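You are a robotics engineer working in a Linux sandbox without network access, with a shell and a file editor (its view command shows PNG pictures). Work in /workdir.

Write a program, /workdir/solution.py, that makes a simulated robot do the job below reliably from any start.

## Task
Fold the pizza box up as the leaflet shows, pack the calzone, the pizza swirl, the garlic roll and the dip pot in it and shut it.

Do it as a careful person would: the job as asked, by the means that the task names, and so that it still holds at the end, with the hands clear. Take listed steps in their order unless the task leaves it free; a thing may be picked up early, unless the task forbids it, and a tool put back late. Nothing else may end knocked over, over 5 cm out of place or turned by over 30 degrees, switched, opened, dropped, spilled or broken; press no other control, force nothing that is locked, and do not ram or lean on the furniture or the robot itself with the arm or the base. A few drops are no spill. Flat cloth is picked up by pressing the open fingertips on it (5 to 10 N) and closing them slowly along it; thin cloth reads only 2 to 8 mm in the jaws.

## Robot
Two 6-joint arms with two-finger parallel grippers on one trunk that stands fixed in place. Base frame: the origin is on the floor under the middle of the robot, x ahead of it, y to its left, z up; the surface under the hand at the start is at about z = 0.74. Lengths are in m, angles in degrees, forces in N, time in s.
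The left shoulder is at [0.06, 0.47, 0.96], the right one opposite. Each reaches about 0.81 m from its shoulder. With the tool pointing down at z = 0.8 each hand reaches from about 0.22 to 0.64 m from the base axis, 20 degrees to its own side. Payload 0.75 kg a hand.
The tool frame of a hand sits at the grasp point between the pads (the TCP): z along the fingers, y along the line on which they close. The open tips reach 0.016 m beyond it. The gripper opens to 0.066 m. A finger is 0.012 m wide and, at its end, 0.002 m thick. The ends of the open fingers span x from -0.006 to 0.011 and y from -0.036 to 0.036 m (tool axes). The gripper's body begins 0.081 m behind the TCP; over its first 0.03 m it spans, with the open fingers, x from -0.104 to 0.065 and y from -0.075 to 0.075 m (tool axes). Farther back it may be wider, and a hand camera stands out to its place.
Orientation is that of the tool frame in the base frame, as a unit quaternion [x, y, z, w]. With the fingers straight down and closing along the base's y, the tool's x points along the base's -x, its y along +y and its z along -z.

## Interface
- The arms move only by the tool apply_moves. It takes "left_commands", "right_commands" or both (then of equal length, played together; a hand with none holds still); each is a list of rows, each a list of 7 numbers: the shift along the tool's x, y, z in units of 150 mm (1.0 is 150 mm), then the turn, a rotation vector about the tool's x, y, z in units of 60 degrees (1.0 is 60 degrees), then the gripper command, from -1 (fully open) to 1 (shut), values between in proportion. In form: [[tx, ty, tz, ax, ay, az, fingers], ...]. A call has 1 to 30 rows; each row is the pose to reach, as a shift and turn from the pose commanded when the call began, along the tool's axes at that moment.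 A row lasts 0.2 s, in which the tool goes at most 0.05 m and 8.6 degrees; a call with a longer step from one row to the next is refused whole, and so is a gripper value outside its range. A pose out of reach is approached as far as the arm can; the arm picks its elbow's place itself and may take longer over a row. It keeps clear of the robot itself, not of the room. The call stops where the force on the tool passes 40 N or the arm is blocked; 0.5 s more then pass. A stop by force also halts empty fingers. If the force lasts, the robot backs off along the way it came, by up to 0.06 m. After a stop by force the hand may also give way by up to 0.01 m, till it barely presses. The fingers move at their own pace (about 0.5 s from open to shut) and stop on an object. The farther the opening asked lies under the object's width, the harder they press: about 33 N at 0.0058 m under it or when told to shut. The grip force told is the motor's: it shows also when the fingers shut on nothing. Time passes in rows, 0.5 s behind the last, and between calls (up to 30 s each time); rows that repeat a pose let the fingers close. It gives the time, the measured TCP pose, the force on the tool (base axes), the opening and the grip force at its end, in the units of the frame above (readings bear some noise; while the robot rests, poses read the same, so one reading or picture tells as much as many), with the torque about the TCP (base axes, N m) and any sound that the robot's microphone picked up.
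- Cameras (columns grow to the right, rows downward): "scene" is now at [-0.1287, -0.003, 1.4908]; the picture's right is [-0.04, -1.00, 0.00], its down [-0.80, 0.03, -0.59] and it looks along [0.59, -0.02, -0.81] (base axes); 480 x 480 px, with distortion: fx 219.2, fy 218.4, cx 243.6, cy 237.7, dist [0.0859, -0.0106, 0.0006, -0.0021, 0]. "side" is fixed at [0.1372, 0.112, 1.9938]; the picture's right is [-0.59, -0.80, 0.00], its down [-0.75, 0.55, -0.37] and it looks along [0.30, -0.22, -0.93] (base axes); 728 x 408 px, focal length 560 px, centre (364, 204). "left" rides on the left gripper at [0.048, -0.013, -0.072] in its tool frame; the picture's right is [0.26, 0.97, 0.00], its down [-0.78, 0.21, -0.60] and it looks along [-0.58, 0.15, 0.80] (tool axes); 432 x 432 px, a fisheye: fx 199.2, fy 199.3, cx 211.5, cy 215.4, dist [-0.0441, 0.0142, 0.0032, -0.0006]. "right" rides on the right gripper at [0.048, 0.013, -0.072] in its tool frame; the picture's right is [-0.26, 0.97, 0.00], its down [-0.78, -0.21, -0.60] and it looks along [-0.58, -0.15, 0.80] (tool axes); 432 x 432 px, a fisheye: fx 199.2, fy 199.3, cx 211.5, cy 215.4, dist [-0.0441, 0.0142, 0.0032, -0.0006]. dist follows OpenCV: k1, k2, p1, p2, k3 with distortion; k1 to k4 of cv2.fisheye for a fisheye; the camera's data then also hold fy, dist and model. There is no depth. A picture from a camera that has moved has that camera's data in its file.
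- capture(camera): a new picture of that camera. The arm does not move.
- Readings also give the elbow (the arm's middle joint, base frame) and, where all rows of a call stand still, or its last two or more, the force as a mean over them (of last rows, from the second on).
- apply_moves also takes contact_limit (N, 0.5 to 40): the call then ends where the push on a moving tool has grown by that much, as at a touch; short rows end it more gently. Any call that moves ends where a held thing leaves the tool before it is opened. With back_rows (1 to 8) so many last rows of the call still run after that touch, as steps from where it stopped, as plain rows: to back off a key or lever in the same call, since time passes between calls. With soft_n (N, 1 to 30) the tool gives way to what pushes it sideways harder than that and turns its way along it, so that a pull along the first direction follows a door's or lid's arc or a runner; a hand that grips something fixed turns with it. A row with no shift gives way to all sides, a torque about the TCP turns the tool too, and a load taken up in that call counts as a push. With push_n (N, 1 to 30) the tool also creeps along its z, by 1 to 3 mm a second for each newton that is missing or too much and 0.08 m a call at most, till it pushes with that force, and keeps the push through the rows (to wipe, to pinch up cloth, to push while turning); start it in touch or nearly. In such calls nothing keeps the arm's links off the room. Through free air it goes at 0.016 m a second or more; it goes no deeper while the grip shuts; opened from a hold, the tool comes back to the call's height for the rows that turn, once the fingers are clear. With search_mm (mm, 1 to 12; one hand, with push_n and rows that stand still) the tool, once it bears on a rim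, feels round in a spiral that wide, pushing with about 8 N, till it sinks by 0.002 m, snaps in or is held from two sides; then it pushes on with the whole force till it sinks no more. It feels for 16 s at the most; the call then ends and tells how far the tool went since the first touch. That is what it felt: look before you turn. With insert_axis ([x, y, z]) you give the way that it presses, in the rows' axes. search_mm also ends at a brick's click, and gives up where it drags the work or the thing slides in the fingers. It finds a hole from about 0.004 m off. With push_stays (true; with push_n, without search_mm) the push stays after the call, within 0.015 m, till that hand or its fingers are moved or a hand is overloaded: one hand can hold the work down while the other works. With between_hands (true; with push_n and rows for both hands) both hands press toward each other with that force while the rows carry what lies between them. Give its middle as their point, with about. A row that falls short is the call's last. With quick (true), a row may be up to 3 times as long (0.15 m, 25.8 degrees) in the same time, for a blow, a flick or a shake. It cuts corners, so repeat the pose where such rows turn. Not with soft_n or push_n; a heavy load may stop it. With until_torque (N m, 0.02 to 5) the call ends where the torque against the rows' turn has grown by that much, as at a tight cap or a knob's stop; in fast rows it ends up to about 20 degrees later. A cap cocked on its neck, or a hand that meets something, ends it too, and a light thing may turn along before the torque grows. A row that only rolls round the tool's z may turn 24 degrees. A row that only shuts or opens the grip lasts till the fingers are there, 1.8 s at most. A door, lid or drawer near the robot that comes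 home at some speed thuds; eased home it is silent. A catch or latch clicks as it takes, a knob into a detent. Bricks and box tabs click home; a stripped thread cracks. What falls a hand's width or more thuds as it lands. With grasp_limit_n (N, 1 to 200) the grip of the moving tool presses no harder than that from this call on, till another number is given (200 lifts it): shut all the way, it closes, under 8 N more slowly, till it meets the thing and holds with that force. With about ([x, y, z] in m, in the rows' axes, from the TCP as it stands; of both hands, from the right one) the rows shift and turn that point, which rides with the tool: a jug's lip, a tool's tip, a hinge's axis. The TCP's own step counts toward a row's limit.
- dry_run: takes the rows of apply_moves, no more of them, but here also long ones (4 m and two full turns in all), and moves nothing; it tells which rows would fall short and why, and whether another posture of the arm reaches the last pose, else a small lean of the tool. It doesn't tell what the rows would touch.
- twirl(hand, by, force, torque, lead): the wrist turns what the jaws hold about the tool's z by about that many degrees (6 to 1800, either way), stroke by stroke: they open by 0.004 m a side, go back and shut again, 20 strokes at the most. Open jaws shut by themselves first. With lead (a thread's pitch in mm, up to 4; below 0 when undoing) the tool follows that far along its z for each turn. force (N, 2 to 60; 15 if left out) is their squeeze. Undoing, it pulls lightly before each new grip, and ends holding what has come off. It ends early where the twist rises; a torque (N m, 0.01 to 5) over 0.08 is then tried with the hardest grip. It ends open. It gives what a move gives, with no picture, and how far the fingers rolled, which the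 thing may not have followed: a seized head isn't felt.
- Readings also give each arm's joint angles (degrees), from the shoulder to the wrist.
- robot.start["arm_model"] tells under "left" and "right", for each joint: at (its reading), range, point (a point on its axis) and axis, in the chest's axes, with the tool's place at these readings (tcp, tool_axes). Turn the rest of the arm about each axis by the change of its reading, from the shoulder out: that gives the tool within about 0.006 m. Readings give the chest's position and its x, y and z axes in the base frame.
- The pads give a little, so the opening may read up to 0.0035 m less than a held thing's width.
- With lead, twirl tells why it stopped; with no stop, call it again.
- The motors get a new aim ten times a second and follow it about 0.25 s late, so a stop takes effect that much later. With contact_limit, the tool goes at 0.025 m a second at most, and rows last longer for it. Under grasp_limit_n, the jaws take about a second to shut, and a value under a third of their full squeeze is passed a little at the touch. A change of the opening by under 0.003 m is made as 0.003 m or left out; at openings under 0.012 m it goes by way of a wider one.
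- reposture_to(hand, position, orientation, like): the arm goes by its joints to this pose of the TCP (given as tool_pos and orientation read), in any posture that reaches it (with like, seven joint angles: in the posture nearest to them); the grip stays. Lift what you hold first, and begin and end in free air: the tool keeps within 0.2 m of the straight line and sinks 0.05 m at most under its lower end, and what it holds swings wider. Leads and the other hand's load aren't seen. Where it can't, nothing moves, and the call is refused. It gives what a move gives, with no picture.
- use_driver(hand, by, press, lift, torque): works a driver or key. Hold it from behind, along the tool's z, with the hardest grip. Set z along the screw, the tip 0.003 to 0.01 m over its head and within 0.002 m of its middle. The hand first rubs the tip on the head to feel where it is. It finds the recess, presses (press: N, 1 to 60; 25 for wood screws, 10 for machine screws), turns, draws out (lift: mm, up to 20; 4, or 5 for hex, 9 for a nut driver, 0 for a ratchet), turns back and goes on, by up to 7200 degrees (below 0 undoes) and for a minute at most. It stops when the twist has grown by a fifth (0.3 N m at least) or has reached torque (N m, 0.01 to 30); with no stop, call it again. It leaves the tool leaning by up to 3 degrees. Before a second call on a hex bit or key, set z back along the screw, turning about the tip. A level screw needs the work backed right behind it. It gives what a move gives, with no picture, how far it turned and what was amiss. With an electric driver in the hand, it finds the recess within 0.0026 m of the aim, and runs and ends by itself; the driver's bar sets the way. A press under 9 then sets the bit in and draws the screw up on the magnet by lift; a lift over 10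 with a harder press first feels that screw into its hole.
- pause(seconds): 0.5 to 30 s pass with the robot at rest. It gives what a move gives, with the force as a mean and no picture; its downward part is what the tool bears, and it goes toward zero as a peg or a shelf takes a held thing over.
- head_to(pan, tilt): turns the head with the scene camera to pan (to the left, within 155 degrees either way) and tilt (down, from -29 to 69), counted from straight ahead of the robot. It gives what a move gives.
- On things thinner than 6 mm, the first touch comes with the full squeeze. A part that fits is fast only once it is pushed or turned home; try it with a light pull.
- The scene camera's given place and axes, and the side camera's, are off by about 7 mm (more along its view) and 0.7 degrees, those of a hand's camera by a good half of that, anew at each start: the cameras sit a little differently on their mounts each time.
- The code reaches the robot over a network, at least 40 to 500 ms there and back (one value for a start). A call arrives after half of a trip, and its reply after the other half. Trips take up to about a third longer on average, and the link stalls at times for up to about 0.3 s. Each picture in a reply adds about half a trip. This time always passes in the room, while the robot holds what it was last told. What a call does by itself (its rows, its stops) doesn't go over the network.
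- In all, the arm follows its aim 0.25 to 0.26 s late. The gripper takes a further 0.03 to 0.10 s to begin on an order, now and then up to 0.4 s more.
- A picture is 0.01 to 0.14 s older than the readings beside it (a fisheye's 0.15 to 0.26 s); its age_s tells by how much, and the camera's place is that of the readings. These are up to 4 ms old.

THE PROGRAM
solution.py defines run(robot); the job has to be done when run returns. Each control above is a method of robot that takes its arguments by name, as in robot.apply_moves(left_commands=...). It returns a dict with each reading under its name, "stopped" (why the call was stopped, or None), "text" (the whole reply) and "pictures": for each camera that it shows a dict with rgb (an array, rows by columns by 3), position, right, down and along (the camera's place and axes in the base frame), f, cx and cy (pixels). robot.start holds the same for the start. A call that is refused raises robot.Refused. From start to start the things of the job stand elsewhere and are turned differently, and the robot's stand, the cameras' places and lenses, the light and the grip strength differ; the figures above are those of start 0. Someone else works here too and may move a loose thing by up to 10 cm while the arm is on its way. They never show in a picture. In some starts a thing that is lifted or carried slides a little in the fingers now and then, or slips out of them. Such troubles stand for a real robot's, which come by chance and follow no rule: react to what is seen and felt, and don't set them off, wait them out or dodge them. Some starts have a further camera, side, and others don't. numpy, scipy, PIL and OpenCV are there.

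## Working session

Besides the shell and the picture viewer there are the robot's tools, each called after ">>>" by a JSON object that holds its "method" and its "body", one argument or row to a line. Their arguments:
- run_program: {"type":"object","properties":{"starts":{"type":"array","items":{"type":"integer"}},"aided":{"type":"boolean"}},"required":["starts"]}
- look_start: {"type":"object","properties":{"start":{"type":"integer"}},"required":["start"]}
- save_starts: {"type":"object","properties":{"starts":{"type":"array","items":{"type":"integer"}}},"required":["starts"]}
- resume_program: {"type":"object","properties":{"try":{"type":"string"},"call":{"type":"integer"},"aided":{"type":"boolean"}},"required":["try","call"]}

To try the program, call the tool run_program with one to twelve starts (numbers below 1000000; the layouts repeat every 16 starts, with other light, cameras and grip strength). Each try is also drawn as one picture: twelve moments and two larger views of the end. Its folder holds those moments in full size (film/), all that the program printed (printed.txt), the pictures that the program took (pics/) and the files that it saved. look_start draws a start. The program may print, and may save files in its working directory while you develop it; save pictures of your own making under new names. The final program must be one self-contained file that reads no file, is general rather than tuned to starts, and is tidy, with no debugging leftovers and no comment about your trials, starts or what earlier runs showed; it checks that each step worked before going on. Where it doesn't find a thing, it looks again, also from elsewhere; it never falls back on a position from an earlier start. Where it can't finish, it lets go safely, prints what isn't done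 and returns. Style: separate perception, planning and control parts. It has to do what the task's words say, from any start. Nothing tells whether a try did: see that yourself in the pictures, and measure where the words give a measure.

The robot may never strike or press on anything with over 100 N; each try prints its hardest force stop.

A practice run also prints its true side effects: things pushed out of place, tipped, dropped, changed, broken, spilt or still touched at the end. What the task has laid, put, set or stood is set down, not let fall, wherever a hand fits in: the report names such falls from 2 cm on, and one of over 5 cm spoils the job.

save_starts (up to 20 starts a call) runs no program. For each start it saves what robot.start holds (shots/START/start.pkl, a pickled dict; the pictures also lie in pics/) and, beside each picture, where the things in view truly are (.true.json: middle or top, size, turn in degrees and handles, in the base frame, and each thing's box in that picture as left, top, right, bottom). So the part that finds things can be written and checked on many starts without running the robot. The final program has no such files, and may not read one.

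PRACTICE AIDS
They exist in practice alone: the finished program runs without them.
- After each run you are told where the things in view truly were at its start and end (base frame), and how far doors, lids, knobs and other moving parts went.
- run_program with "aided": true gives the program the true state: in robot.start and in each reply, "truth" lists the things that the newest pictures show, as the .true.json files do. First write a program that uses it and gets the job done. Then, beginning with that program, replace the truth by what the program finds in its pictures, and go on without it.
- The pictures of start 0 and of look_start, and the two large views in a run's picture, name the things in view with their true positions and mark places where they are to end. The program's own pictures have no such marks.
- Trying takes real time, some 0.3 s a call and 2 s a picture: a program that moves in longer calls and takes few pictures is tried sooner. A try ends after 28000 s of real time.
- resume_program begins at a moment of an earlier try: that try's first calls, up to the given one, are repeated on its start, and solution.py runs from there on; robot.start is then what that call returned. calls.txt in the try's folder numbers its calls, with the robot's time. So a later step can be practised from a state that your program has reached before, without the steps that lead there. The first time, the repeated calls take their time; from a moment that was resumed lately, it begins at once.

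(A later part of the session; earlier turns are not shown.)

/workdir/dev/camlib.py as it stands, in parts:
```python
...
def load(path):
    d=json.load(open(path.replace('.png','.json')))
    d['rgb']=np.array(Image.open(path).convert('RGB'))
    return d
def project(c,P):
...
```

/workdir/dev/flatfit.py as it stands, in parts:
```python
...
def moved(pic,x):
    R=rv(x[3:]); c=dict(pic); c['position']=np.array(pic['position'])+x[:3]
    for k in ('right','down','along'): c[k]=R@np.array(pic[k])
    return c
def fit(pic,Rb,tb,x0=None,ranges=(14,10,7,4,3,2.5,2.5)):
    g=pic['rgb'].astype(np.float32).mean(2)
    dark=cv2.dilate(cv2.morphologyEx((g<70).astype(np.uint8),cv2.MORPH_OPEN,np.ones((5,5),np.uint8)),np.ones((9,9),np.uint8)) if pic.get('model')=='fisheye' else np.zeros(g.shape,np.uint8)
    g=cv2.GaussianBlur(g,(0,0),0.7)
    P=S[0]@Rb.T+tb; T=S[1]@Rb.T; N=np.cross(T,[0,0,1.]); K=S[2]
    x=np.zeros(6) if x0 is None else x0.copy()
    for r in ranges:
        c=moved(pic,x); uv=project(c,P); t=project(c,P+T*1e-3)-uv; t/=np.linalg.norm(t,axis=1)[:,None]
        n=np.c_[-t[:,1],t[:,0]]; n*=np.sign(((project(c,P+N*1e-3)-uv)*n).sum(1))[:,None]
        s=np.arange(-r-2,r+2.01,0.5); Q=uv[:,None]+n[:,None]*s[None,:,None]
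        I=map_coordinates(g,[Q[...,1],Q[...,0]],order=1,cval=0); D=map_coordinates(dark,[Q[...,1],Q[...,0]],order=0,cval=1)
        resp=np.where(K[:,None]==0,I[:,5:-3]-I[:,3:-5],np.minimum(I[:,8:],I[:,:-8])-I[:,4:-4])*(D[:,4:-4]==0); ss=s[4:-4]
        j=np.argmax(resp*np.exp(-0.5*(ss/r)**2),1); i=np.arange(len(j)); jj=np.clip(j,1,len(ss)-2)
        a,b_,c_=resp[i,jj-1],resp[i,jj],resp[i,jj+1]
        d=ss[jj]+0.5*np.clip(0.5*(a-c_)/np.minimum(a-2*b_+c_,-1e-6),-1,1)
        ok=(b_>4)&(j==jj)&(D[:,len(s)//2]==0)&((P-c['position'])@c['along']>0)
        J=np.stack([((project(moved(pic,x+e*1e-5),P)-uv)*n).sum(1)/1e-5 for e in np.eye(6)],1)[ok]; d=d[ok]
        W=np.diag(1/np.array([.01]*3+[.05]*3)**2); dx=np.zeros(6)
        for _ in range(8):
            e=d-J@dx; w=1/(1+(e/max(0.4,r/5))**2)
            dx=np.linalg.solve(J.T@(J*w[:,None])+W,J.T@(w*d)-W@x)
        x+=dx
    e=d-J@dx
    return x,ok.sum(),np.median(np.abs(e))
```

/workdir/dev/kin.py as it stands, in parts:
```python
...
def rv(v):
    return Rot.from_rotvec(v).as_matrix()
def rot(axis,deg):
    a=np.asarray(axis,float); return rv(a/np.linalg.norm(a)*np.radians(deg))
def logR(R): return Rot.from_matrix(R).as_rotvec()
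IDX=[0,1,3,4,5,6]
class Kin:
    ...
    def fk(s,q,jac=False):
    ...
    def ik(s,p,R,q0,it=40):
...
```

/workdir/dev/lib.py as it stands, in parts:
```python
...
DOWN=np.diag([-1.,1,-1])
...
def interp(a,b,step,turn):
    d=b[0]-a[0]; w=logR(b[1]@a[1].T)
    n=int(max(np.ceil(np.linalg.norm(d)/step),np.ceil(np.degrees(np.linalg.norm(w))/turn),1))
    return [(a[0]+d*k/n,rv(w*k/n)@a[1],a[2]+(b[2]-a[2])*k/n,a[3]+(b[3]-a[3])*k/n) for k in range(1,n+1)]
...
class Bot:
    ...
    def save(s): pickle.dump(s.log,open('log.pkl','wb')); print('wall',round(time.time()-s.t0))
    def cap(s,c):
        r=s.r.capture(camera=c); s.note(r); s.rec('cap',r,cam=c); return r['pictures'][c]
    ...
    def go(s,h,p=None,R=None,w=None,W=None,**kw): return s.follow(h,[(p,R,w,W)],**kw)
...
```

```bash
cd /workdir; ls shots/0 shots/0/pics; cat > /tmp/e.py <<'E'
import sys; sys.path.insert(0,'/workdir/dev')
from lib import *
import flatfit, json, glob
np.set_printoptions(precision=1)
for s in range(16):
    st=pickle.load(open(f'shots/{s}/start.pkl','rb'))
    tr=json.load(open(glob.glob(f'shots/{s}/pics/*scene.true.json')[0]))
    if s==0: print(str(tr)[:600])
    T={t['name']:t for t in (tr if isinstance(tr,list) else tr['things'])}
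    t=T['pizza box']; a=t['yaw']+180
    Rb=rot(Z,a); tb=np.array(t['centre']); tb[2]=0.7415
    out=[]
    for cam in ('right','left'):
        try:
            x,n,r=flatfit.fit(st['pictures'][cam],Rb,tb,ranges=(24,20,14,10,7,4,3,2.5,2.5)); out.append((x[:3]*1e3,np.degrees(x[3:]),int(n),round(r,2)))
        except Exception as e: out.append(None)
    print(s,np.round(tb[:2],3).tolist(),a,out)
E
python3 /tmp/e.py 2>&1 | sed 's/array//g; s/np.float64//g'
```

```text
shots/0:
pics
start.pkl

shots/0/pics:
000_left.json
000_left.png
000_left.true.json
000_right.json
000_right.png
000_right.true.json
000_scene.json
000_scene.png
000_scene.true.json
000_side.json
000_side.png
000_side.true.json
numpy/_core/fromnumeric.py:3860: RuntimeWarning: Mean of empty slice.
  return _methods._mean(a, axis=axis, dtype=dtype,
numpy/_core/_methods.py:144: RuntimeWarning: invalid value encountered in scalar divide
  ret = ret.dtype.type(ret / rcount)
{'time_s': 0.0, 'things': [{'name': 'pizza box', 'centre': [0.423, -0.202, 0.741], 'size': [0.183, 0.193, 0.003], 'yaw': -170.0, 'tilt': 0, 'foot_top_z': [0.74, 0.743], 'box': [259, 214, 317, 256]}, {'name': 'calzone', 'centre': [0.406, 0.088, 0.762], 'size': [0.086, 0.042, 0.023], 'yaw': -84.0, 'tilt': 0, 'foot_top_z': [0.75, 0.773], 'box': [207, 233, 228, 243]}, {'name': 'pizza box inside', 'top': [0.424, -0.204, 0.743], 'size': [0.156, 0.156], 'yaw': -170.0}, {'name': 'pizza swirl', 'centre': [0.486, 0.088, 0.76], 'size': [0.051, 0.051, 0.02], 'yaw': -50.0, 'tilt': 0, 'foot_top_z': [0.75, 0
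0 [0.423, -0.202] 10.0 [(([ 3. , -3.7, -7. ]), ([-0.2, -0. ,  0.2]), 341, (0.25)), (([0., 0., 0.]), ([0., 0., 0.]), 0, (nan))]
1 [0.437, -0.193] 353.0 [(([ 2.4, -6.3, -3.3]), ([-1.4, -0.2,  1.5]), 350, (0.16)), (([-1.5,  0.3,  6.9]), ([ 2.5, -2. , -4.4]), 159, (0.11))]
2 [0.405, -0.221] 1.0 [(([1.9, 3.3, 0.5]), ([-0.8, -0.8, -2.1]), 340, (0.17)), (([9.4, 1.3, 2.1]), ([ 2.7, -1. ,  1.1]), 119, (0.14))]
3 [0.374, -0.164] 350.0 [(([-3.7,  6.7,  2.7]), ([-0.9, -2.7, -4.7]), 368, (0.15)), (([0.1, 6.1, 3.6]), ([ 2.2, -1.9, -3.6]), 97, (0.12))]
4 [0.343, -0.15] 348.0 [(([-4.1,  3.9,  1.6]), ([ 1.1,  0.2, -1.2]), 327, (0.18)), (([2.6, 1.3, 8.3]), ([-1.2,  1. , -2.5]), 182, (0.15))]
5 [0.423, -0.162] 359.0 [(([-6.2,  5.3, -1.2]), ([-0. , -3.6,  3.3]), 347, (0.17)), (([6.6, 3.8, 2.4]), ([1.4, 0.8, 0.2]), 115, (0.14))]
6 [0.443, -0.167] 349.0 [(([ -1.6,   3.5, -11.1]), ([ 0.6, -0.4, -0.2]), 364, (0.18)), (([-6.7,  8.3,  2.3]), ([0.5, 2.6, 3. ]), 101, (0.14))]
7 [0.42, -0.207] 331.0 [(([ 4.4, 10.1, -8.2]), ([-0.3, -0.9, -1.9]), 372, (0.23)), (([8.3, 0.5, 3.4]), ([ 3. ,  0.3, -0.2]), 143, (0.1))]
8 [0.319, -0.23] 351.0 [(([ 7.5,  0.5, -4. ]), ([ 0.9,  1.9, -4.4]), 303, (0.2)), (([-0.9,  5.1,  3.8]), ([ 1.5,  0.7, -1. ]), 232, (0.16))]
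9 [0.403, -0.21] 352.0 [(([  7.9, -11.6,  -4.4]), ([1.7, 1.5, 4.2]), 353, (0.18)), (([1.3, 2.5, 9.9]), ([0.5, 2.1, 1.9]), 166, (0.14))]
10 [0.366, -0.258] 4.0 [(([ 3.8, -3. , -1.6]), ([-0.9, -0. , -0.5]), 382, (0.18)), (([ -9.8, -11.9,   7.8]), ([-2.3,  0.9,  2. ]), 273, (0.18))]
11 [0.296, -0.194] 20.0 [(([-1.6,  0.8,  2.4]), ([1.5, 1.6, 2.1]), 303, (0.23)), (([ 4.1, 12.3,  6.2]), ([ 3.2, -4.1, -5.1]), 110, (0.4))]
12 [0.434, -0.255] 346.0 [(([ 2.2,  4.7, -6.5]), ([-2.9, -0.3,  1.9]), 386, (0.16)), (([0., 0., 0.]), ([0., 0., 0.]), 0, (nan))]
13 [0.322, -0.173] 355.0 [(([-0.9,  3.1, -2.6]), ([-1.4, -2.7, -0.4]), 417, (0.19)), (([-1.2,  4.1, -2.9]), ([ 0.5, -2.1, -1.3]), 138, (0.13))]
14 [0.445, -0.104] 324.0 [(([ 0.2, -1.3,  3.5]), ([-2.3, -1.4,  0.2]), 329, (0.17)), (([-2.7, -3.3, 10.6]), ([ 0.9, -2.4, -1.3]), 144, (0.1))]
15 [0.323, -0.243] 0.0 [(([  0.8, -10.4,  -3. ]), ([1.5, 2.3, 0.3]), 428, (0.23)), (([ 3.2, -1.8, -2.5]), ([ 1.7, -1.7,  0.3]), 244, (0.2))]
```

```bash
cd /workdir; cat > solution.py <<'E'
import sys; sys.path.insert(0,'/workdir/dev')
from lib import *
def run(robot):
    b=Bot(robot); rng=np.random.default_rng(1)
    c=np.array(b.truth['pizza box']['centre'])
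    def ok(h,p,R):
        a=b.arm[h]; q=a.qd
        for pp,RR,_,_ in interp(a.goal+(0,0),(p,R,0,0),0.03,8):
            q,e,er=a.k.ik(pp,RR,q)
            if e>1e-3 or er>0.1 or abs(q[4])<15 or abs(q[3])>100 or q[2]<20: return False
        return True
    h='right'; k=0
    while k<22:
        p=c+[rng.uniform(-.12,.12),rng.uniform(-.25,.12),rng.uniform(.06,.16)]
        R=rot(Y,rng.uniform(-30,30))@rot(X,rng.uniform(-30,30))@rot(Z,rng.uniform(-130,100))@DOWN
        if not ok(h,p,R): continue
        k+=1
        b.go(h,p,R,0.066,step=0.04,turn=8,hold=2); b.cap(h)
    b.go(h,[0.3,-0.55,1.02],DOWN,step=0.04,turn=8)
    h='left'; k=0
    while k<16:
        p=c+[rng.uniform(-.1,.1),rng.uniform(0.0,.2),rng.uniform(.09,.16)]
        R=rot(Z,rng.uniform(-10,45))@rot(X,-rng.uniform(15,50))@rot(Z,rng.uniform(-150,30))@DOWN
        if not ok(h,p,R): continue
        k+=1
        b.go(h,p,R,0.066,step=0.04,turn=8,hold=2); b.cap(h)
    b.save()
E
```

```text
(no output)
```

>>> {"method": "run_program", "body": {
  "starts": [9,3,11],
  "aided": true
}}

```text
start 9: the program crashed; ended at 62 s after 39 calls; force stops 0; side effects: none; picture: runs/014_start9/film.png
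truly, at the start (base frame, m): pizza box middle [0.403, -0.21, 0.741], turned 172.0 degrees; calzone middle [0.349, 0.12, 0.762], turned -84.0 degrees; pizza box inside top [0.403, -0.211, 0.743], turned 172.0 degrees; pizza swirl middle [0.429, 0.12, 0.76], turned -50.0 degrees; garlic roll middle [0.509, 0.121, 0.762], turned -90.0 degrees; dip pot middle [0.587, 0.122, 0.762], turned -80.0 degrees; cooling board middle [0.469, 0.121, 0.745], turned -90.0 degrees; folded class t-shirt middle [0.426, 0.323, 0.791], turned -90.0 degrees; pizza box right front ear middle [0.307, -0.072, 0.741], turned to -0.0 degrees (shut 90.0, open 0.0); folded class t-shirt middle [0.428, 0.33, 0.771], turned -89.0 degrees; pizza box right side middle [0.289, -0.193, 0.741], turned to 0.0 degrees (shut 90.0, open 0.0); pizza box inner wall middle [0.429, -0.036, 0.741], turned to 0.0 degrees (shut 90.0, open 0.0); folded class t-shirt middle [0.416, 0.324, 0.75], turned -91.0 degrees; pizza box wall top middle [0.425, -0.063, 0.741], turned to -0.0 degrees (shut 90.0, open 0.0); pizza box front wall middle [0.421, -0.09, 0.741], turned to -0.0 degrees (shut 90.0, open 0.0); pizza box right back ear middle [0.272, -0.312, 0.741], turned to 0.0 degrees (shut 90.0, open 0.0)
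truly, at the end (base frame, m): pizza box middle [0.403, -0.21, 0.741], turned 172.0 degrees; calzone middle [0.349, 0.12, 0.762], turned -84.0 degrees; pizza box inside top [0.403, -0.211, 0.743], turned 172.0 degrees; pizza swirl middle [0.429, 0.12, 0.76], turned -50.0 degrees; garlic roll middle [0.509, 0.121, 0.762], turned -90.0 degrees; dip pot middle [0.587, 0.122, 0.762], turned -80.0 degrees; pizza box left back ear middle [0.5, -0.345, 0.741], turned to 0.0 degrees (shut 90.0, open 0.0); pizza box left lid wing middle [0.474, -0.462, 0.741], turned to 0.0 degrees (shut 90.0, open 0.0); pizza box back wall middle [0.386, -0.329, 0.741], turned to -0.0 degrees (shut 90.0, open 0.0); pizza box left side middle [0.518, -0.226, 0.741], turned to 0.0 degrees (shut 90.0, open 0.0); pizza box lid middle [0.369, -0.443, 0.741], turned to 0.0 degrees (shut 90.0, open 0.0); pizza box lid flap middle [0.353, -0.553, 0.741], turned to 0.0 degrees (shut 90.0, open 0.0); pizza box right back ear middle [0.272, -0.312, 0.741], turned to 0.0 degrees (shut 90.0, open 0.0); pizza box right lid wing middle [0.264, -0.431, 0.741], turned to 0.0 degrees (shut 90.0, open 0.0); pizza box left front ear middle [0.535, -0.105, 0.741], turned to -0.0 degrees (shut 90.0, open 0.0); cooling board middle [0.469, 0.121, 0.745], turned -90.0 degrees
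truly, parts that move: pizza box right front ear turns from 90 (shut) to 0 (open) degrees: -0 at the start, -0 to -0 on the way, -0 at the end; pizza box right side turns from 90 (shut) to 0 (open) degrees: 0 at the start, 0 to 0 on the way, 0 at the end; pizza box inner wall turns from 90 (shut) to 0 (open) degrees: 0 at the start, 0 to 0 on the way, 0 at the end; pizza box wall top turns from 90 (shut) to 0 (open) degrees: -0 at the start, -0 to -0 on the way, -0 at the end; pizza box front wall turns from 90 (shut) to 0 (open) degrees: -0 at the start, -0 to -0 on the way, -0 at the end; pizza box right back ear turns from 90 (shut) to 0 (open) degrees: 0 at the start, 0 to 0 on the way, 0 at the end; pizza box left front ear turns from 90 (shut) to 0 (open) degrees: -0 at the start, -0 to -0 on the way, -0 at the end; pizza box left side turns from 90 (shut) to 0 (open) degrees: 0 at the start, 0 to 0 on the way, 0 at the end
Traceback (most recent call last):
  File "solution.py", line 18, in run
    b.go(h,p,R,0.066,step=0.04,turn=8,hold=2); b.cap(h)
    ~~~~^^^^^^^^^^^^^^^^^^^^^^^^^^^^^^^^^^^^^
  File "/workdir/dev/lib.py", line 81, in go
    def go(s,h,p=None,R=None,w=None,W=None,**kw): return s.follow(h,[(p,R,w,W)],**kw)
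                                                         ~~~~~~~~^^^^^^^^^^^^^^^^^^^^
  File "/workdir/dev/lib.py", line 78, in follow
    plan=a.lead(path); r=s.send({h:plan+[plan[-1]]*hold},**kw)
                         ~~~~~~^^^^^^^^^^^^^^^^^^^^^^^^^^^^^^^
  File "/workdir/dev/lib.py", line 63, in send
    r=s.r.apply_moves(**{h+'_commands':s.arm[h].rows(v[i:i+30]) for h,v in plans.items()},**kw)
Refused: row 1 steps farther than a row can; nothing moved

start 3: the program crashed; ended at 35 s after 23 calls; force stops 0; side effects: none; picture: runs/014_start3/film.png
truly, at the start (base frame, m): pizza box middle [0.374, -0.164, 0.741], turned 170.0 degrees; calzone middle [0.332, 0.126, 0.762], turned -81.0 degrees; pizza box inside top [0.374, -0.166, 0.743], turned 170.0 degrees; pizza swirl middle [0.412, 0.13, 0.76], turned -47.0 degrees; garlic roll middle [0.492, 0.135, 0.762], turned -87.0 degrees; dip pot middle [0.57, 0.139, 0.762], turned -77.0 degrees; folded class t-shirt middle [0.426, 0.323, 0.791], turned -90.0 degrees; folded class t-shirt middle [0.428, 0.33, 0.771], turned -89.0 degrees; folded class t-shirt middle [0.416, 0.324, 0.75], turned -91.0 degrees; cooling board middle [0.452, 0.133, 0.745], turned -87.0 degrees; pizza box right side middle [0.26, -0.144, 0.741], turned to 0.0 degrees (shut 90.0, open 0.0); pizza box front wall middle [0.395, -0.045, 0.741], turned to -0.0 degrees (shut 90.0, open 0.0); pizza box right front ear middle [0.281, -0.024, 0.741], turned to -0.0 degrees (shut 90.0, open 0.0); pizza box wall top middle [0.399, -0.018, 0.741], turned to -0.0 degrees (shut 90.0, open 0.0); pizza box inner wall middle [0.404, 0.009, 0.741], turned to 0.0 degrees (shut 90.0, open 0.0); pizza box back wall middle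 [0.353, -0.283, 0.741], turned to -0.0 degrees (shut 90.0, open 0.0)
truly, at the end (base frame, m): pizza box middle [0.374, -0.164, 0.741], turned 170.0 degrees; calzone middle [0.332, 0.126, 0.762], turned -81.0 degrees; pizza box inside top [0.374, -0.166, 0.743], turned 170.0 degrees; pizza swirl middle [0.412, 0.13, 0.76], turned -47.0 degrees; garlic roll middle [0.492, 0.135, 0.762], turned -87.0 degrees; dip pot middle [0.57, 0.139, 0.762], turned -77.0 degrees; pizza box left back ear middle [0.467, -0.302, 0.741], turned to 0.0 degrees (shut 90.0, open 0.0); pizza box left side middle [0.488, -0.184, 0.741], turned to 0.0 degrees (shut 90.0, open 0.0); pizza box back wall middle [0.353, -0.283, 0.741], turned to -0.0 degrees (shut 90.0, open 0.0); folded class t-shirt middle [0.426, 0.323, 0.791], turned -90.0 degrees; pizza box left lid wing middle [0.437, -0.418, 0.741], turned to 0.0 degrees (shut 90.0, open 0.0); folded class t-shirt middle [0.428, 0.33, 0.771], turned -89.0 degrees; folded class t-shirt middle [0.416, 0.324, 0.75], turned -91.0 degrees; pizza box leaflet middle [0.686, -0.192, 0.873], turned -107.0 degrees; pizza box left front ear middle [0.509, -0.063, 0.741], turned to -0.0 degrees (shut 90.0, open 0.0); pizza box lid middle [0.334, -0.397, 0.741], turned to 0.0 degrees (shut 90.0, open 0.0)
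truly, parts that move: pizza box right side turns from 90 (shut) to 0 (open) degrees: 0 at the start, 0 to 0 on the way, 0 at the end; pizza box front wall turns from 90 (shut) to 0 (open) degrees: -0 at the start, -0 to -0 on the way, -0 at the end; pizza box right front ear turns from 90 (shut) to 0 (open) degrees: -0 at the start, -0 to -0 on the way, -0 at the end; pizza box wall top turns from 90 (shut) to 0 (open) degrees: -0 at the start, -0 to -0 on the way, -0 at the end; pizza box inner wall turns from 90 (shut) to 0 (open) degrees: 0 at the start, 0 to 0 on the way, 0 at the end; pizza box back wall turns from 90 (shut) to 0 (open) degrees: -0 at the start, -0 to -0 on the way, -0 at the end; pizza box left side turns from 90 (shut) to 0 (open) degrees: 0 at the start, 0 to 0 on the way, 0 at the end; pizza box right back ear turns from 90 (shut) to 0 (open) degrees: 0 at the start, 0 to 0 on the way, 0 at the end
Traceback (most recent call last):
  File "solution.py", line 18, in run
    b.go(h,p,R,0.066,step=0.04,turn=8,hold=2); b.cap(h)
    ~~~~^^^^^^^^^^^^^^^^^^^^^^^^^^^^^^^^^^^^^
  File "/workdir/dev/lib.py", line 81, in go
    def go(s,h,p=None,R=None,w=None,W=None,**kw): return s.follow(h,[(p,R,w,W)],**kw)
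                                                         ~~~~~~~~^^^^^^^^^^^^^^^^^^^^
  File "/workdir/dev/lib.py", line 78, in follow
    plan=a.lead(path); r=s.send({h:plan+[plan[-1]]*hold},**kw)
                         ~~~~~~^^^^^^^^^^^^^^^^^^^^^^^^^^^^^^^
  File "/workdir/dev/lib.py", line 63, in send
    r=s.r.apply_moves(**{h+'_commands':s.arm[h].rows(v[i:i+30]) for h,v in plans.items()},**kw)
Refused: row 4 steps farther than a row can; nothing moved

start 11: the program crashed; ended at 29 s after 23 calls; force stops 0; side effects: none; picture: runs/014_start11/film.png
truly, at the start (base frame, m): pizza box middle [0.296, -0.194, 0.741], turned -160.0 degrees; calzone middle [0.294, 0.088, 0.762], turned -91.0 degrees; pizza box inside top [0.297, -0.196, 0.743], turned -160.0 degrees; pizza swirl middle [0.373, 0.078, 0.76], turned -57.0 degrees; garlic roll middle [0.452, 0.068, 0.762], turned -97.0 degrees; dip pot middle [0.53, 0.057, 0.762], turned -87.0 degrees; pizza box left side middle [0.405, -0.155, 0.741], turned to 0.0 degrees (shut 90.0, open 0.0); pizza box left back ear middle [0.445, -0.268, 0.741], turned to 0.0 degrees (shut 90.0, open 0.0); pizza box back wall middle [0.337, -0.308, 0.741], turned to -0.0 degrees (shut 90.0, open 0.0); pizza box left front ear middle [0.364, -0.04, 0.741], turned to -0.0 degrees (shut 90.0, open 0.0); pizza box front wall middle [0.255, -0.081, 0.741], turned to -0.0 degrees (shut 90.0, open 0.0); pizza box wall top middle [0.246, -0.055, 0.741], turned to -0.0 degrees (shut 90.0, open 0.0); pizza box right side middle [0.187, -0.233, 0.741], turned to 0.0 degrees (shut 90.0, open 0.0); pizza box inner wall middle [0.237, -0.03, 0.741], turned to 0.0 degrees (shut 90.0, open 0.0); pizza box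 right back ear middle [0.228, -0.346, 0.741], turned to 0.0 degrees (shut 90.0, open 0.0); pizza box left lid wing middle [0.477, -0.384, 0.741], turned to 0.0 degrees (shut 90.0, open 0.0)
truly, at the end (base frame, m): pizza box middle [0.296, -0.194, 0.741], turned -160.0 degrees; calzone middle [0.294, 0.088, 0.762], turned -91.0 degrees; pizza box inside top [0.297, -0.196, 0.743], turned -160.0 degrees; pizza swirl middle [0.373, 0.078, 0.76], turned -57.0 degrees; garlic roll middle [0.452, 0.068, 0.762], turned -97.0 degrees; dip pot middle [0.53, 0.057, 0.762], turned -87.0 degrees; pizza box right side middle [0.187, -0.233, 0.741], turned to 0.0 degrees (shut 90.0, open 0.0); pizza box right back ear middle [0.228, -0.346, 0.741], turned to 0.0 degrees (shut 90.0, open 0.0); pizza box back wall middle [0.337, -0.308, 0.741], turned to -0.0 degrees (shut 90.0, open 0.0); pizza box front wall middle [0.255, -0.081, 0.741], turned to -0.0 degrees (shut 90.0, open 0.0); pizza box right front ear middle [0.146, -0.118, 0.741], turned to -0.0 degrees (shut 90.0, open 0.0); pizza box left side middle [0.405, -0.155, 0.741], turned to 0.0 degrees (shut 90.0, open 0.0); pizza box wall top middle [0.246, -0.055, 0.741], turned to -0.0 degrees (shut 90.0, open 0.0); pizza box left back ear middle [0.445, -0.268, 0.741], turned to 0.0 degrees (shut 90.0, open 0.0); pizza box lid middle [0.376, -0.417, 0.741], turned to 0.0 degrees (shut 90.0, open 0.0); pizza box inner wall middle [0.237, -0.03, 0.741], turned to 0.0 degrees (shut 90.0, open 0.0)
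truly, parts that move: pizza box left side turns from 90 (shut) to 0 (open) degrees: 0 at the start, 0 to 0 on the way, 0 at the end; pizza box left back ear turns from 90 (shut) to 0 (open) degrees: 0 at the start, 0 to 0 on the way, 0 at the end; pizza box back wall turns from 90 (shut) to 0 (open) degrees: -0 at the start, -0 to -0 on the way, -0 at the end; pizza box left front ear turns from 90 (shut) to 0 (open) degrees: -0 at the start, -0 to -0 on the way, -0 at the end; pizza box front wall turns from 90 (shut) to 0 (open) degrees: -0 at the start, -0 to -0 on the way, -0 at the end; pizza box wall top turns from 90 (shut) to 0 (open) degrees: -0 at the start, -0 to -0 on the way, -0 at the end; pizza box right side turns from 90 (shut) to 0 (open) degrees: 0 at the start, 0 to 0 on the way, 0 at the end; pizza box inner wall turns from 90 (shut) to 0 (open) degrees: 0 at the start, 0 to 0 on the way, 0 at the end
Traceback (most recent call last):
  File "solution.py", line 18, in run
    b.go(h,p,R,0.066,step=0.04,turn=8,hold=2); b.cap(h)
    ~~~~^^^^^^^^^^^^^^^^^^^^^^^^^^^^^^^^^^^^^
  File "/workdir/dev/lib.py", line 81, in go
    def go(s,h,p=None,R=None,w=None,W=None,**kw): return s.follow(h,[(p,R,w,W)],**kw)
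                                                         ~~~~~~~~^^^^^^^^^^^^^^^^^^^^
  File "/workdir/dev/lib.py", line 78, in follow
    plan=a.lead(path); r=s.send({h:plan+[plan[-1]]*hold},**kw)
                         ~~~~~~^^^^^^^^^^^^^^^^^^^^^^^^^^^^^^^
  File "/workdir/dev/lib.py", line 63, in send
    r=s.r.apply_moves(**{h+'_commands':s.arm[h].rows(v[i:i+30]) for h,v in plans.items()},**kw)
Refused: row 1 steps farther than a row can; nothing moved
```

```bash
cd /workdir; sed -i 's/turn=8/turn=6.5/g' solution.py
```

```text
(no output)
```

>>> {"method": "run_program", "body": {
  "starts": [9,3],
  "aided": true
}}

```text
start 9: the program ran to its end; ended at 140 s after 77 calls; force stops 0; side effects: none; picture: runs/015_start9/film.png
truly, at the start (base frame, m): pizza box middle [0.403, -0.21, 0.741], turned 172.0 degrees; calzone middle [0.349, 0.12, 0.762], turned -84.0 degrees; pizza box inside top [0.403, -0.211, 0.743], turned 172.0 degrees; pizza swirl middle [0.429, 0.12, 0.76], turned -50.0 degrees; garlic roll middle [0.509, 0.121, 0.762], turned -90.0 degrees; dip pot middle [0.587, 0.122, 0.762], turned -80.0 degrees; cooling board middle [0.469, 0.121, 0.745], turned -90.0 degrees; folded class t-shirt middle [0.426, 0.323, 0.791], turned -90.0 degrees; pizza box right front ear middle [0.307, -0.072, 0.741], turned to -0.0 degrees (shut 90.0, open 0.0); folded class t-shirt middle [0.428, 0.33, 0.771], turned -89.0 degrees; pizza box right side middle [0.289, -0.193, 0.741], turned to 0.0 degrees (shut 90.0, open 0.0); pizza box inner wall middle [0.429, -0.036, 0.741], turned to 0.0 degrees (shut 90.0, open 0.0); folded class t-shirt middle [0.416, 0.324, 0.75], turned -91.0 degrees; pizza box wall top middle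 [0.425, -0.063, 0.741], turned to -0.0 degrees (shut 90.0, open 0.0); pizza box front wall middle [0.421, -0.09, 0.741], turned to -0.0 degrees (shut 90.0, open 0.0); pizza box right back ear middle [0.272, -0.312, 0.741], turned to 0.0 degrees (shut 90.0, open 0.0)
truly, at the end (base frame, m): pizza box middle [0.403, -0.21, 0.741], turned 172.0 degrees; calzone middle [0.349, 0.12, 0.762], turned -84.0 degrees; pizza box inside top [0.403, -0.211, 0.743], turned 172.0 degrees; pizza swirl middle [0.429, 0.12, 0.76], turned -50.0 degrees; garlic roll middle [0.509, 0.121, 0.762], turned -90.0 degrees; dip pot middle [0.587, 0.122, 0.762], turned -80.0 degrees; pizza box right front ear middle [0.307, -0.072, 0.741], turned to -0.0 degrees (shut 90.0, open 0.0); pizza box front wall middle [0.421, -0.09, 0.741], turned to -0.0 degrees (shut 90.0, open 0.0); pizza box right side middle [0.289, -0.193, 0.741], turned to 0.0 degrees (shut 90.0, open 0.0); pizza box wall top middle [0.425, -0.063, 0.741], turned to -0.0 degrees (shut 90.0, open 0.0); pizza box inner wall middle [0.429, -0.036, 0.741], turned to 0.0 degrees (shut 90.0, open 0.0); pizza box left front ear middle [0.535, -0.105, 0.741], turned to -0.0 degrees (shut 90.0, open 0.0); pizza box left side middle [0.518, -0.226, 0.741], turned to 0.0 degrees (shut 90.0, open 0.0); pizza box right back ear middle [0.272, -0.312, 0.741], turned to 0.0 degrees (shut 90.0, open 0.0); pizza box back wall middle [0.386, -0.329, 0.741], turned to -0.0 degrees (shut 90.0, open 0.0); pizza box lid flap middle [0.353, -0.553, 0.741], turned to 0.0 degrees (shut 90.0, open 0.0)
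truly, parts that move: pizza box right front ear turns from 90 (shut) to 0 (open) degrees: -0 at the start, -0 to -0 on the way, -0 at the end; pizza box right side turns from 90 (shut) to 0 (open) degrees: 0 at the start, 0 to 0 on the way, 0 at the end; pizza box inner wall turns from 90 (shut) to 0 (open) degrees: 0 at the start, 0 to 0 on the way, 0 at the end; pizza box wall top turns from 90 (shut) to 0 (open) degrees: -0 at the start, -0 to -0 on the way, -0 at the end; pizza box front wall turns from 90 (shut) to 0 (open) degrees: -0 at the start, -0 to -0 on the way, -0 at the end; pizza box right back ear turns from 90 (shut) to 0 (open) degrees: 0 at the start, 0 to 0 on the way, 0 at the end; pizza box left front ear turns from 90 (shut) to 0 (open) degrees: -0 at the start, -0 to -0 on the way, -0 at the end; pizza box left side turns from 90 (shut) to 0 (open) degrees: 0 at the start, 0 to 0 on the way, 0 at the end
wall 109

start 3: the program ran to its end; ended at 147 s after 77 calls; force stops 0; side effects: none; picture: runs/015_start3/film.png
truly, at the start (base frame, m): pizza box middle [0.374, -0.164, 0.741], turned 170.0 degrees; calzone middle [0.332, 0.126, 0.762], turned -81.0 degrees; pizza box inside top [0.374, -0.166, 0.743], turned 170.0 degrees; pizza swirl middle [0.412, 0.13, 0.76], turned -47.0 degrees; garlic roll middle [0.492, 0.135, 0.762], turned -87.0 degrees; dip pot middle [0.57, 0.139, 0.762], turned -77.0 degrees; folded class t-shirt middle [0.426, 0.323, 0.791], turned -90.0 degrees; folded class t-shirt middle [0.428, 0.33, 0.771], turned -89.0 degrees; folded class t-shirt middle [0.416, 0.324, 0.75], turned -91.0 degrees; cooling board middle [0.452, 0.133, 0.745], turned -87.0 degrees; pizza box right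 side middle [0.26, -0.144, 0.741], turned to 0.0 degrees (shut 90.0, open 0.0); pizza box front wall middle [0.395, -0.045, 0.741], turned to -0.0 degrees (shut 90.0, open 0.0); pizza box right front ear middle [0.281, -0.024, 0.741], turned to -0.0 degrees (shut 90.0, open 0.0); pizza box wall top middle [0.399, -0.018, 0.741], turned to -0.0 degrees (shut 90.0, open 0.0); pizza box inner wall middle [0.404, 0.009, 0.741], turned to 0.0 degrees (shut 90.0, open 0.0); pizza box back wall middle [0.353, -0.283, 0.741], turned to -0.0 degrees (shut 90.0, open 0.0)
truly, at the end (base frame, m): pizza box middle [0.374, -0.164, 0.741], turned 170.0 degrees; calzone middle [0.332, 0.126, 0.762], turned -81.0 degrees; pizza box inside top [0.374, -0.166, 0.743], turned 170.0 degrees; pizza swirl middle [0.412, 0.13, 0.76], turned -47.0 degrees; garlic roll middle [0.492, 0.135, 0.762], turned -87.0 degrees; dip pot middle [0.57, 0.139, 0.762], turned -77.0 degrees; pizza box right side middle [0.26, -0.144, 0.741], turned to 0.0 degrees (shut 90.0, open 0.0); pizza box right front ear middle [0.281, -0.024, 0.741], turned to -0.0 degrees (shut 90.0, open 0.0); pizza box front wall middle [0.395, -0.045, 0.741], turned to -0.0 degrees (shut 90.0, open 0.0); pizza box wall top middle [0.399, -0.018, 0.741], turned to -0.0 degrees (shut 90.0, open 0.0); pizza box inner wall middle [0.404, 0.009, 0.741], turned to 0.0 degrees (shut 90.0, open 0.0); pizza box right back ear middle [0.24, -0.263, 0.741], turned to 0.0 degrees (shut 90.0, open 0.0); pizza box back wall middle [0.353, -0.283, 0.741], turned to -0.0 degrees (shut 90.0, open 0.0); pizza box left side middle [0.488, -0.184, 0.741], turned to 0.0 degrees (shut 90.0, open 0.0); pizza box left front ear middle [0.509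, -0.063, 0.741], turned to -0.0 degrees (shut 90.0, open 0.0); pizza box lid flap middle [0.315, -0.506, 0.741], turned to 0.0 degrees (shut 90.0, open 0.0)
truly, parts that move: pizza box right side turns from 90 (shut) to 0 (open) degrees: 0 at the start, 0 to 0 on the way, 0 at the end; pizza box front wall turns from 90 (shut) to 0 (open) degrees: -0 at the start, -0 to -0 on the way, -0 at the end; pizza box right front ear turns from 90 (shut) to 0 (open) degrees: -0 at the start, -0 to -0 on the way, -0 at the end; pizza box wall top turns from 90 (shut) to 0 (open) degrees: -0 at the start, -0 to -0 on the way, -0 at the end; pizza box inner wall turns from 90 (shut) to 0 (open) degrees: 0 at the start, 0 to 0 on the way, 0 at the end; pizza box back wall turns from 90 (shut) to 0 (open) degrees: -0 at the start, -0 to -0 on the way, -0 at the end; pizza box left side turns from 90 (shut) to 0 (open) degrees: 0 at the start, 0 to 0 on the way, 0 at the end; pizza box right back ear turns from 90 (shut) to 0 (open) degrees: 0 at the start, 0 to 0 on the way, 0 at the end
wall 117
```

```bash
cd /workdir; python3 - <<'E'
s=open('dev/flatfit.py').read()
s=s.replace("return x,ok.sum(),np.median(np.abs(e))","global LAST; good=np.abs(e)<0.8; LAST=(P[ok][good],(uv[ok]+n[ok]*d[:,None])[good],n[ok][good])\n    return x,ok.sum(),np.median(np.abs(e))")
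open('dev/flatfit.py','w').write(s)
E
cat > /tmp/c1.py <<'E'
import sys; sys.path.insert(0,'/workdir/dev')
from lib import *
import flatfit, warnings; warnings.simplefilter('ignore')
np.set_printoptions(precision=1)
for run in sys.argv[1:]:
    L=pickle.load(open(f'runs/{run}/log.pkl','rb')); st=L[0]['r']
    t=[t for t in st['truth'] if t['name']=='pizza box'][0]
    Rb=rot(Z,t['yaw']+180); tb=np.array(t['centre']); tb[2]=0.7415
    out=[]; prev={h:np.array(st[h+'_joint angles'])[IDX] for h in H}; dirs={}
    for e in L:
        if e['kind']=='move':
            last=e['r']; h=e['hands'][0]; q=np.array(last[h+'_joint angles'])[IDX]; k=Kin(st['arm_model'][h]); dq=k.ik(e['cp'][h],e['cR'][h],q)[0]-q
        if e['kind']!='cap': continue
        h=e['cam']; pic=e['r']['pictures'][h]; best=None
        for x0 in [np.zeros(6)]+[np.r_[0,0,0,v*0.06] for v in np.vstack([np.eye(3),-np.eye(3)])]:
            x,n,r=flatfit.fit(pic,Rb,tb,x0,ranges=(20,14,10,7,4,3,2.5,2.5)); sc=len(flatfit.LAST[0])
            if best is None or sc>best[0]: best=(sc,x,r,flatfit.LAST)
            if sc>200 and r<0.25: break
        sc,x,r,obs=best
        p=np.array(last[h+'_tool_pos']); R=Rot.from_quat(last[h+'_orientation']).as_matrix()
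        tcp=np.array(pic['position'])+x[:3]+rv(x[3:])@(p-pic['position'])
        print(h[0],sc,'%.2f'%r,'tcp',(tcp-p)*1e3,'rot',np.degrees(x[3:]),'tool',np.degrees(R.T@x[3:]))
        out.append(dict(h=h,pic={k:v for k,v in pic.items() if k!='rgb'},p=p,R=R,q=q,dq=dq,obs=obs,x=x,sc=sc,r=r))
    pickle.dump((st['arm_model'],tb,out),open(f'/tmp/cal_{run}.pkl','wb'))
E
python3 /tmp/c1.py 015_start9; python3 /tmp/c1.py 015_start3 >/dev/null
```

```text
r 288 0.19 tcp [ 2.3 -8.7 -5. ] rot [4.  1.7 3. ] tool [-1.3  1.9 -4.8]
r 154 0.22 tcp [ 9.3 -7.5 -5.3] rot [-0.5 -2.9  2.1] tool [-0.8 -2.1 -2.8]
r 228 0.15 tcp [  2.2 -10.6  -3.4] rot [1.4 2.6 3.1] tool [-0.4  2.  -3.8]
r 262 0.20 tcp [ 3.1  8.7 -7.6] rot [0.6 0.5 3. ] tool [-0.4 -1.3 -2.8]
r 174 0.20 tcp [ 3.1  3.4 -9.8] rot [1.2 2.5 3.4] tool [-1.1 -2.  -3.7]
r 260 0.23 tcp [ 4.5 11.7 -7.2] rot [ 2.9 -0.6  2.7] tool [-0.2 -1.9 -3.5]
r 233 0.12 tcp [ 7.3  3.6 -2.9] rot [-0.7  0.7  2.4] tool [-1.2  0.1 -2.3]
r 249 0.18 tcp [ 7.8  4.4 -6.7] rot [1.8 0.1 2.9] tool [-1.4 -1.  -2.9]
r 248 0.18 tcp [ 3.3  3.4 -9.6] rot [2.7 2.5 2.8] tool [-2.1 -0.7 -4.1]
r 304 0.27 tcp [  5.8  -1.8 -10.6] rot [ 2.9 -2.1  1.9] tool [-2.1  0.  -3.5]
r 179 0.22 tcp [ 1.2 -5.5 -8.9] rot [ 2.3 -2.   2.4] tool [-1.5  1.1 -3.4]
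r 257 0.20 tcp [ 3.5 -7.7 -6.2] rot [3.8 2.5 2.4] tool [-1.8  1.6 -4.6]
r 163 0.16 tcp [ 7.   7.3 -0.2] rot [-0.9 -0.4  2.4] tool [-0.1 -0.3 -2.5]
r 338 0.22 tcp [ 0.2 -9.2 -7.9] rot [ 0.7 -0.7  2.7] tool [-0.1  1.4 -2.5]
r 104 0.22 tcp [  0.5 -10.9  -4.1] rot [0.6 0.2 2.7] tool [-0.8  1.2 -2.3]
r 119 0.14 tcp [  3.  -10.5  -2.8] rot [-0.4  1.6  2.2] tool [-0.   1.3 -2.4]
r 255 0.16 tcp [ 3.6 -7.2 -7.7] rot [ 2.5 -0.3  2.5] tool [-1.5  1.1 -3. ]
r 230 0.17 tcp [ -1.9 -10.3  -8. ] rot [1.1 0.4 3.2] tool [ 0.4  1.6 -2.9]
r 56 0.21 tcp [ 5.4 -0.9 -3.5] rot [ 1.2 -1.2  2.6] tool [-0.3 -2.7 -1.5]
r 116 0.13 tcp [ 7.5 -4.1 -6.7] rot [ 0.7 -0.8  2. ] tool [-0.9 -0.  -2.1]
r 271 0.22 tcp [  2.4 -10.5  -5.5] rot [1.2 1.  3.4] tool [-0.6  1.7 -3.3]
r 215 0.21 tcp [ 8.2 -6.1 -4.2] rot [1.  1.6 3. ] tool [-1.6  1.1 -3. ]
l 163 0.17 tcp [-4.3  3.4  2. ] rot [-0.1  2.1  1.6] tool [-1.2  0.3 -2.4]
l 278 0.18 tcp [ 2.8 12.   0.4] rot [-0.3  1.3  2.2] tool [ 0.2  0.4 -2.5]
l 197 0.10 tcp [-1.7  1.3  3.9] rot [0.2 2.  2. ] tool [-1.4 -0.2 -2.5]
l 232 0.18 tcp [-4.   4.   5.2] rot [0.5 2.  1.5] tool [-1.   0.6 -2.3]
l 316 0.17 tcp [ 0.2 10.4  0.3] rot [0.  1.5 2.2] tool [-0.2  0.3 -2.6]
l 266 0.14 tcp [ 1.3  9.1 -1.3] rot [-0.4  1.5  2. ] tool [-0.4  0.2 -2.5]
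l 303 0.20 tcp [-1.7 10.2  2.8] rot [0.4 1.4 2.3] tool [-0.3  0.7 -2.6]
l 279 0.24 tcp [-1.9  7.8 -0.8] rot [0.7 1.8 2. ] tool [-0.8  0.6 -2.5]
l 290 0.13 tcp [ 3.2 11.3  0.1] rot [-0.4  1.5  1.7] tool [-0.1 -0.3 -2.2]
l 283 0.19 tcp [-4.5  7.2  0.7] rot [0.5 1.5 2.4] tool [-1.3  0.5 -2.5]
l 324 0.26 tcp [3.5 9.9 2.8] rot [0.1 1.2 2.5] tool [ 0.4  0.6 -2.7]
l 256 0.16 tcp [-2.5  3.3  3.4] rot [0.4 1.9 1.6] tool [-1.2  0.1 -2.2]
l 215 0.21 tcp [ 2.6 12.6  0.4] rot [-0.9  1.1  1.8] tool [-0.3  0.2 -2.3]
l 238 0.22 tcp [2.3 8.  4. ] rot [0.5 1.6 2.4] tool [ 0.5  1.  -2.7]
l 290 0.16 tcp [5.7 9.1 3.5] rot [-0.2  1.2  2. ] tool [ 0.4 -0.4 -2.3]
l 262 0.20 tcp [4.  8.7 2.6] rot [-0.1  1.   2.2] tool [ 0.4  0.5 -2.4]
```

```bash
cd /workdir; cat > /tmp/c2.py <<'E'
import sys; sys.path.insert(0,'/workdir/dev')
from lib import *
from camlib import project
import flatfit
from scipy.optimize import least_squares
np.set_printoptions(precision=2)
def gravity(k,q):
    p,R,J,P=k.fk(q,True); A=J[3:].T
    pts=[((P[1]+P[2])/2,0.8,1),((P[2]+P[4])/2,0.7,2),(P[4]+0.45*(p-P[4]),0.9,4),(P[4]+0.45*(p-P[4])-0.015*R[:,0],0.0,5)]
    t=np.zeros(6)
    for c,m,last in pts:
        for i in range(last+1): t[i]+=A[i]@np.cross(c-P[i],[0,0,-9.81*m])
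    return t
for run in sys.argv[1:]:
  am,tb,out=pickle.load(open(f'/tmp/cal_{run}.pkl','rb'))
  for h in ('right','left'):
    k=Kin(am[h]); D=[d for d in out if d['h']==h and d['sc']>100]
    for d in D:
        d['q']=k.ik(d['p'],d['R'],d['q'])[0]; d['g']=gravity(k,d['q']); d['M']=d['R'].T@np.array([d['pic'][a] for a in ('right','down','along')]).T; d['m']=d['R'].T@(d['pic']['position']-d['p'])
    def tp(x,d):
        return k.fk(d['q']+x[:6]+x[15:21]*d['g']+x[21:27]*np.sign(d['dq'])+x[27:33]*(d['q']-k.at)/100)
    def cam(x,d):
        p,R=tp(x,d); Rb=rot(Z,x[14]+1e-9)@rv(np.radians([x[33],x[34],0])); c=dict(d['pic'])
        c['position']=tb+Rb@(p+R@(d['m']+x[6:9]*1e-3)-tb)+[x[12]*1e-3,x[13]*1e-3,x[35]*1e-3]
        M=Rb@R@rv(np.radians(x[9:12]))@d['M']; c['right'],c['down'],c['along']=M.T
        return c
    def res(x,sig):
        r=[]
        for d in D:
            P,uv,n=d['obs']; r.append(((project(cam(x,d),P[::3])-uv[::3])*n[::3]).sum(1))
        return np.r_[np.concatenate(r),x/sig*0.5]
    base=np.r_[[3]*6,[3]*3,[.4]*3,1,1,.5,[1e-4]*18,[1e-4]*3]
    for name,ch in (('offsets',{}),('+sag',{(15,21):0.5}),('+play',{(21,27):0.5}),('+sag+play',{(15,27):0.5}),('+scale',{(15,33):0.5}),('+base',{(15,27):.5,(12,14):10,(14,15):2,(33,35):1,(35,36):5})):
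        sig=base.copy()
        for (a,b_),v in ch.items(): sig[a:b_]=v
        s=least_squares(res,np.zeros(36),args=(sig,),x_scale=sig,max_nfev=8); x=s.x
        E=[]
        for d in D:
            c=cam(x,d); c2=flatfit.moved(d['pic'],d['x']); M=np.array([c[a] for a in ('right','down','along')]).T; M2=np.array([c2[a] for a in ('right','down','along')]).T
            p=tp(x,d)[0]; t=M.T@(p-c['position']); E.append(np.r_[(c2['position']+M2@t-c['position']-M@t)*1e3,np.degrees(logR(M2@M.T))])
        print(run,h,name,'rms px %.2f'%np.std(s.fun[:-36]),'pose rms',np.std(E,0))
        if name in('+sag+play','+base','offsets'): print('    off',x[:6],'mount',x[6:12],'box',x[12:15],x[33:],'\n    sag',x[15:21],'play',x[21:27])
E
python3 /tmp/c2.py 015_start9 015_start3
```

```text
015_start9 right offsets rms px 0.44 pose rms [0.87 1.02 1.12 0.2  0.44 0.19]
    off [-0.54 -0.44  0.73  1.77 -0.61 -4.25] mount [-8.59 -4.99  6.49 -0.28 -0.01 -0.03] box [0.46 0.14 0.3 ] [ 0.  0. -0.] 
    sag [ 0. -0.  0. -0.  0. -0.] play [ 0. -0.  0.  0. -0.  0.]
015_start9 right +sag rms px 0.42 pose rms [0.84 0.97 1.1  0.2  0.44 0.19]
015_start9 right +play rms px 0.43 pose rms [0.86 1.02 1.08 0.2  0.45 0.19]
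015_start9 right +sag+play rms px 0.41 pose rms [0.83 0.96 1.07 0.19 0.44 0.19]
    off [-0.55 -0.29  0.41  1.84 -0.62 -4.36] mount [-8.66 -4.88  6.62 -0.25  0.01  0.01] box [ 0.22 -0.02  0.27] [ 0.  0. -0.] 
    sag [-0.   -0.02  0.09 -0.08 -0.02  0.  ] play [-0.   -0.02  0.    0.06 -0.01  0.04]
015_start9 right +scale rms px 0.41 pose rms [0.83 0.93 1.07 0.19 0.45 0.19]
015_start9 right +base rms px 0.39 pose rms [0.79 0.94 1.08 0.2  0.44 0.19]
    off [-0.42 -0.04  0.22  1.78 -0.58 -4.26] mount [-8.61 -4.67  6.3  -0.2   0.01 -0.07] box [ 0.42 -0.99  0.13] [0.2  0.13 0.61] 
    sag [ 0.   -0.03  0.09 -0.16 -0.04  0.  ] play [-0.01 -0.01 -0.    0.08 -0.    0.05]
015_start9 left offsets rms px 0.40 pose rms [0.45 0.92 0.81 0.11 0.19 0.11]
    off [-0.53 -0.06  0.13  0.78  0.65  1.22] mount [ 5.79  0.39 -4.85 -0.53 -0.04 -0.1 ] box [ 0.1  -0.25  0.11] [-0.  0. -0.] 
    sag [-0. -0.  0.  0.  0.  0.] play [ 0.  0.  0.  0. -0. -0.]
015_start9 left +sag rms px 0.39 pose rms [0.47 0.92 0.8  0.12 0.19 0.11]
015_start9 left +play rms px 0.38 pose rms [0.46 0.87 0.75 0.11 0.19 0.11]
015_start9 left +sag+play rms px 0.37 pose rms [0.48 0.88 0.75 0.12 0.19 0.11]
    off [-0.54 -0.05 -0.1   0.74  0.63  1.17] mount [ 5.78  0.47 -4.04 -0.51 -0.05 -0.13] box [ 0.06 -0.2   0.14] [-0.  0. -0.] 
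    sag [-0.   -0.02  0.09  0.26  0.11  0.  ] play [ 0.01  0.02  0.02  0.05 -0.   -0.03]
015_start9 left +scale rms px 0.37 pose rms [0.49 0.89 0.75 0.13 0.19 0.1 ]
015_start9 left +base rms px 0.37 pose rms [0.45 0.85 0.7  0.11 0.2  0.11]
    off [-0.52 -0.05  0.08  0.68  0.6   1.16] mount [ 5.61  0.35 -3.9  -0.55 -0.01 -0.13] box [ 0.33 -0.36  0.17] [-0.15  0.07  1.82] 
    sag [-0.   -0.    0.04  0.27  0.1  -0.  ] play [ 0.01  0.02  0.03  0.06 -0.01 -0.02]
015_start3 right offsets rms px 0.43 pose rms [0.87 1.32 1.28 0.24 0.39 0.15]
    off [ 0.63  0.14  0.25 -1.82 -0.63  4.88] mount [ 4.2   0.44 -6.61  0.12 -0.7   0.15] box [ 1.02  1.26 -0.37] [-0. -0.  0.] 
    sag [-0.  0. -0. -0. -0. -0.] play [-0.  0. -0. -0.  0.  0.]
015_start3 right +sag rms px 0.42 pose rms [0.88 1.3  1.28 0.25 0.4  0.16]
015_start3 right +play rms px 0.43 pose rms [0.87 1.29 1.25 0.24 0.39 0.15]
015_start3 right +sag+play rms px 0.41 pose rms [0.87 1.27 1.26 0.25 0.41 0.16]
    off [ 0.63  0.21  0.32 -1.83 -0.71  4.93] mount [ 4.18  0.43 -7.16  0.13 -0.69  0.12] box [ 0.93  1.16 -0.34] [-0. -0.  0.] 
    sag [-0.    0.   -0.02 -0.39 -0.16  0.  ] play [-0.01 -0.02 -0.02 -0.03  0.01  0.  ]
015_start3 right +scale rms px 0.41 pose rms [0.87 1.25 1.27 0.25 0.4  0.15]
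015_start3 right +base rms px 0.38 pose rms [0.8  1.28 1.04 0.24 0.39 0.16]
    off [ 0.47  0.75  0.2  -1.76 -0.79  4.91] mount [ 3.99  0.38 -6.55  0.12 -0.65  0.13] box [ 0.48  2.27 -0.17] [ 0.06 -0.47  3.23] 
    sag [ 0.   -0.02 -0.   -0.16 -0.03  0.  ] play [-0.   -0.02 -0.02 -0.01 -0.    0.  ]
015_start3 left offsets rms px 0.49 pose rms [0.71 1.29 0.97 0.15 0.3  0.14]
    off [ 1.49  0.87 -0.95 -3.57 -0.87 -0.87] mount [ 3.47  1.76 -4.98 -0.38  0.15  0.3 ] box [-0.7   1.14  0.31] [ 0. -0.  0.] 
    sag [-0.  0.  0. -0.  0.  0.] play [ 0.  0. -0. -0. -0. -0.]
015_start3 left +sag rms px 0.46 pose rms [0.79 1.37 1.01 0.19 0.34 0.14]
015_start3 left +play rms px 0.47 pose rms [0.67 1.3  0.97 0.15 0.3  0.15]
015_start3 left +sag+play rms px 0.44 pose rms [0.74 1.36 1.   0.18 0.32 0.15]
    off [ 1.51  0.42 -0.43 -3.51 -1.18 -1.01] mount [ 3.37  1.73 -3.32 -0.34  0.15  0.18] box [-0.82  1.37  0.33] [ 0. -0.  0.] 
    sag [-0.    0.02 -0.07  0.29  0.86  0.  ] play [ 0.01 -0.   -0.01 -0.1  -0.01 -0.1 ]
015_start3 left +scale rms px 0.42 pose rms [0.67 1.36 0.82 0.16 0.29 0.16]
015_start3 left +base rms px 0.41 pose rms [0.71 1.48 0.92 0.16 0.27 0.16]
    off [ 1.39 -0.33 -0.61 -3.47 -1.   -0.99] mount [ 4.13  1.91 -3.8  -0.28 -0.    0.1 ] box [-2.88  2.33  0.22] [ 0.8   0.11 -9.6 ] 
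    sag [ 0.    0.01  0.   -0.19  0.39 -0.  ] play [ 0.01  0.01  0.   -0.1  -0.01 -0.06]
```

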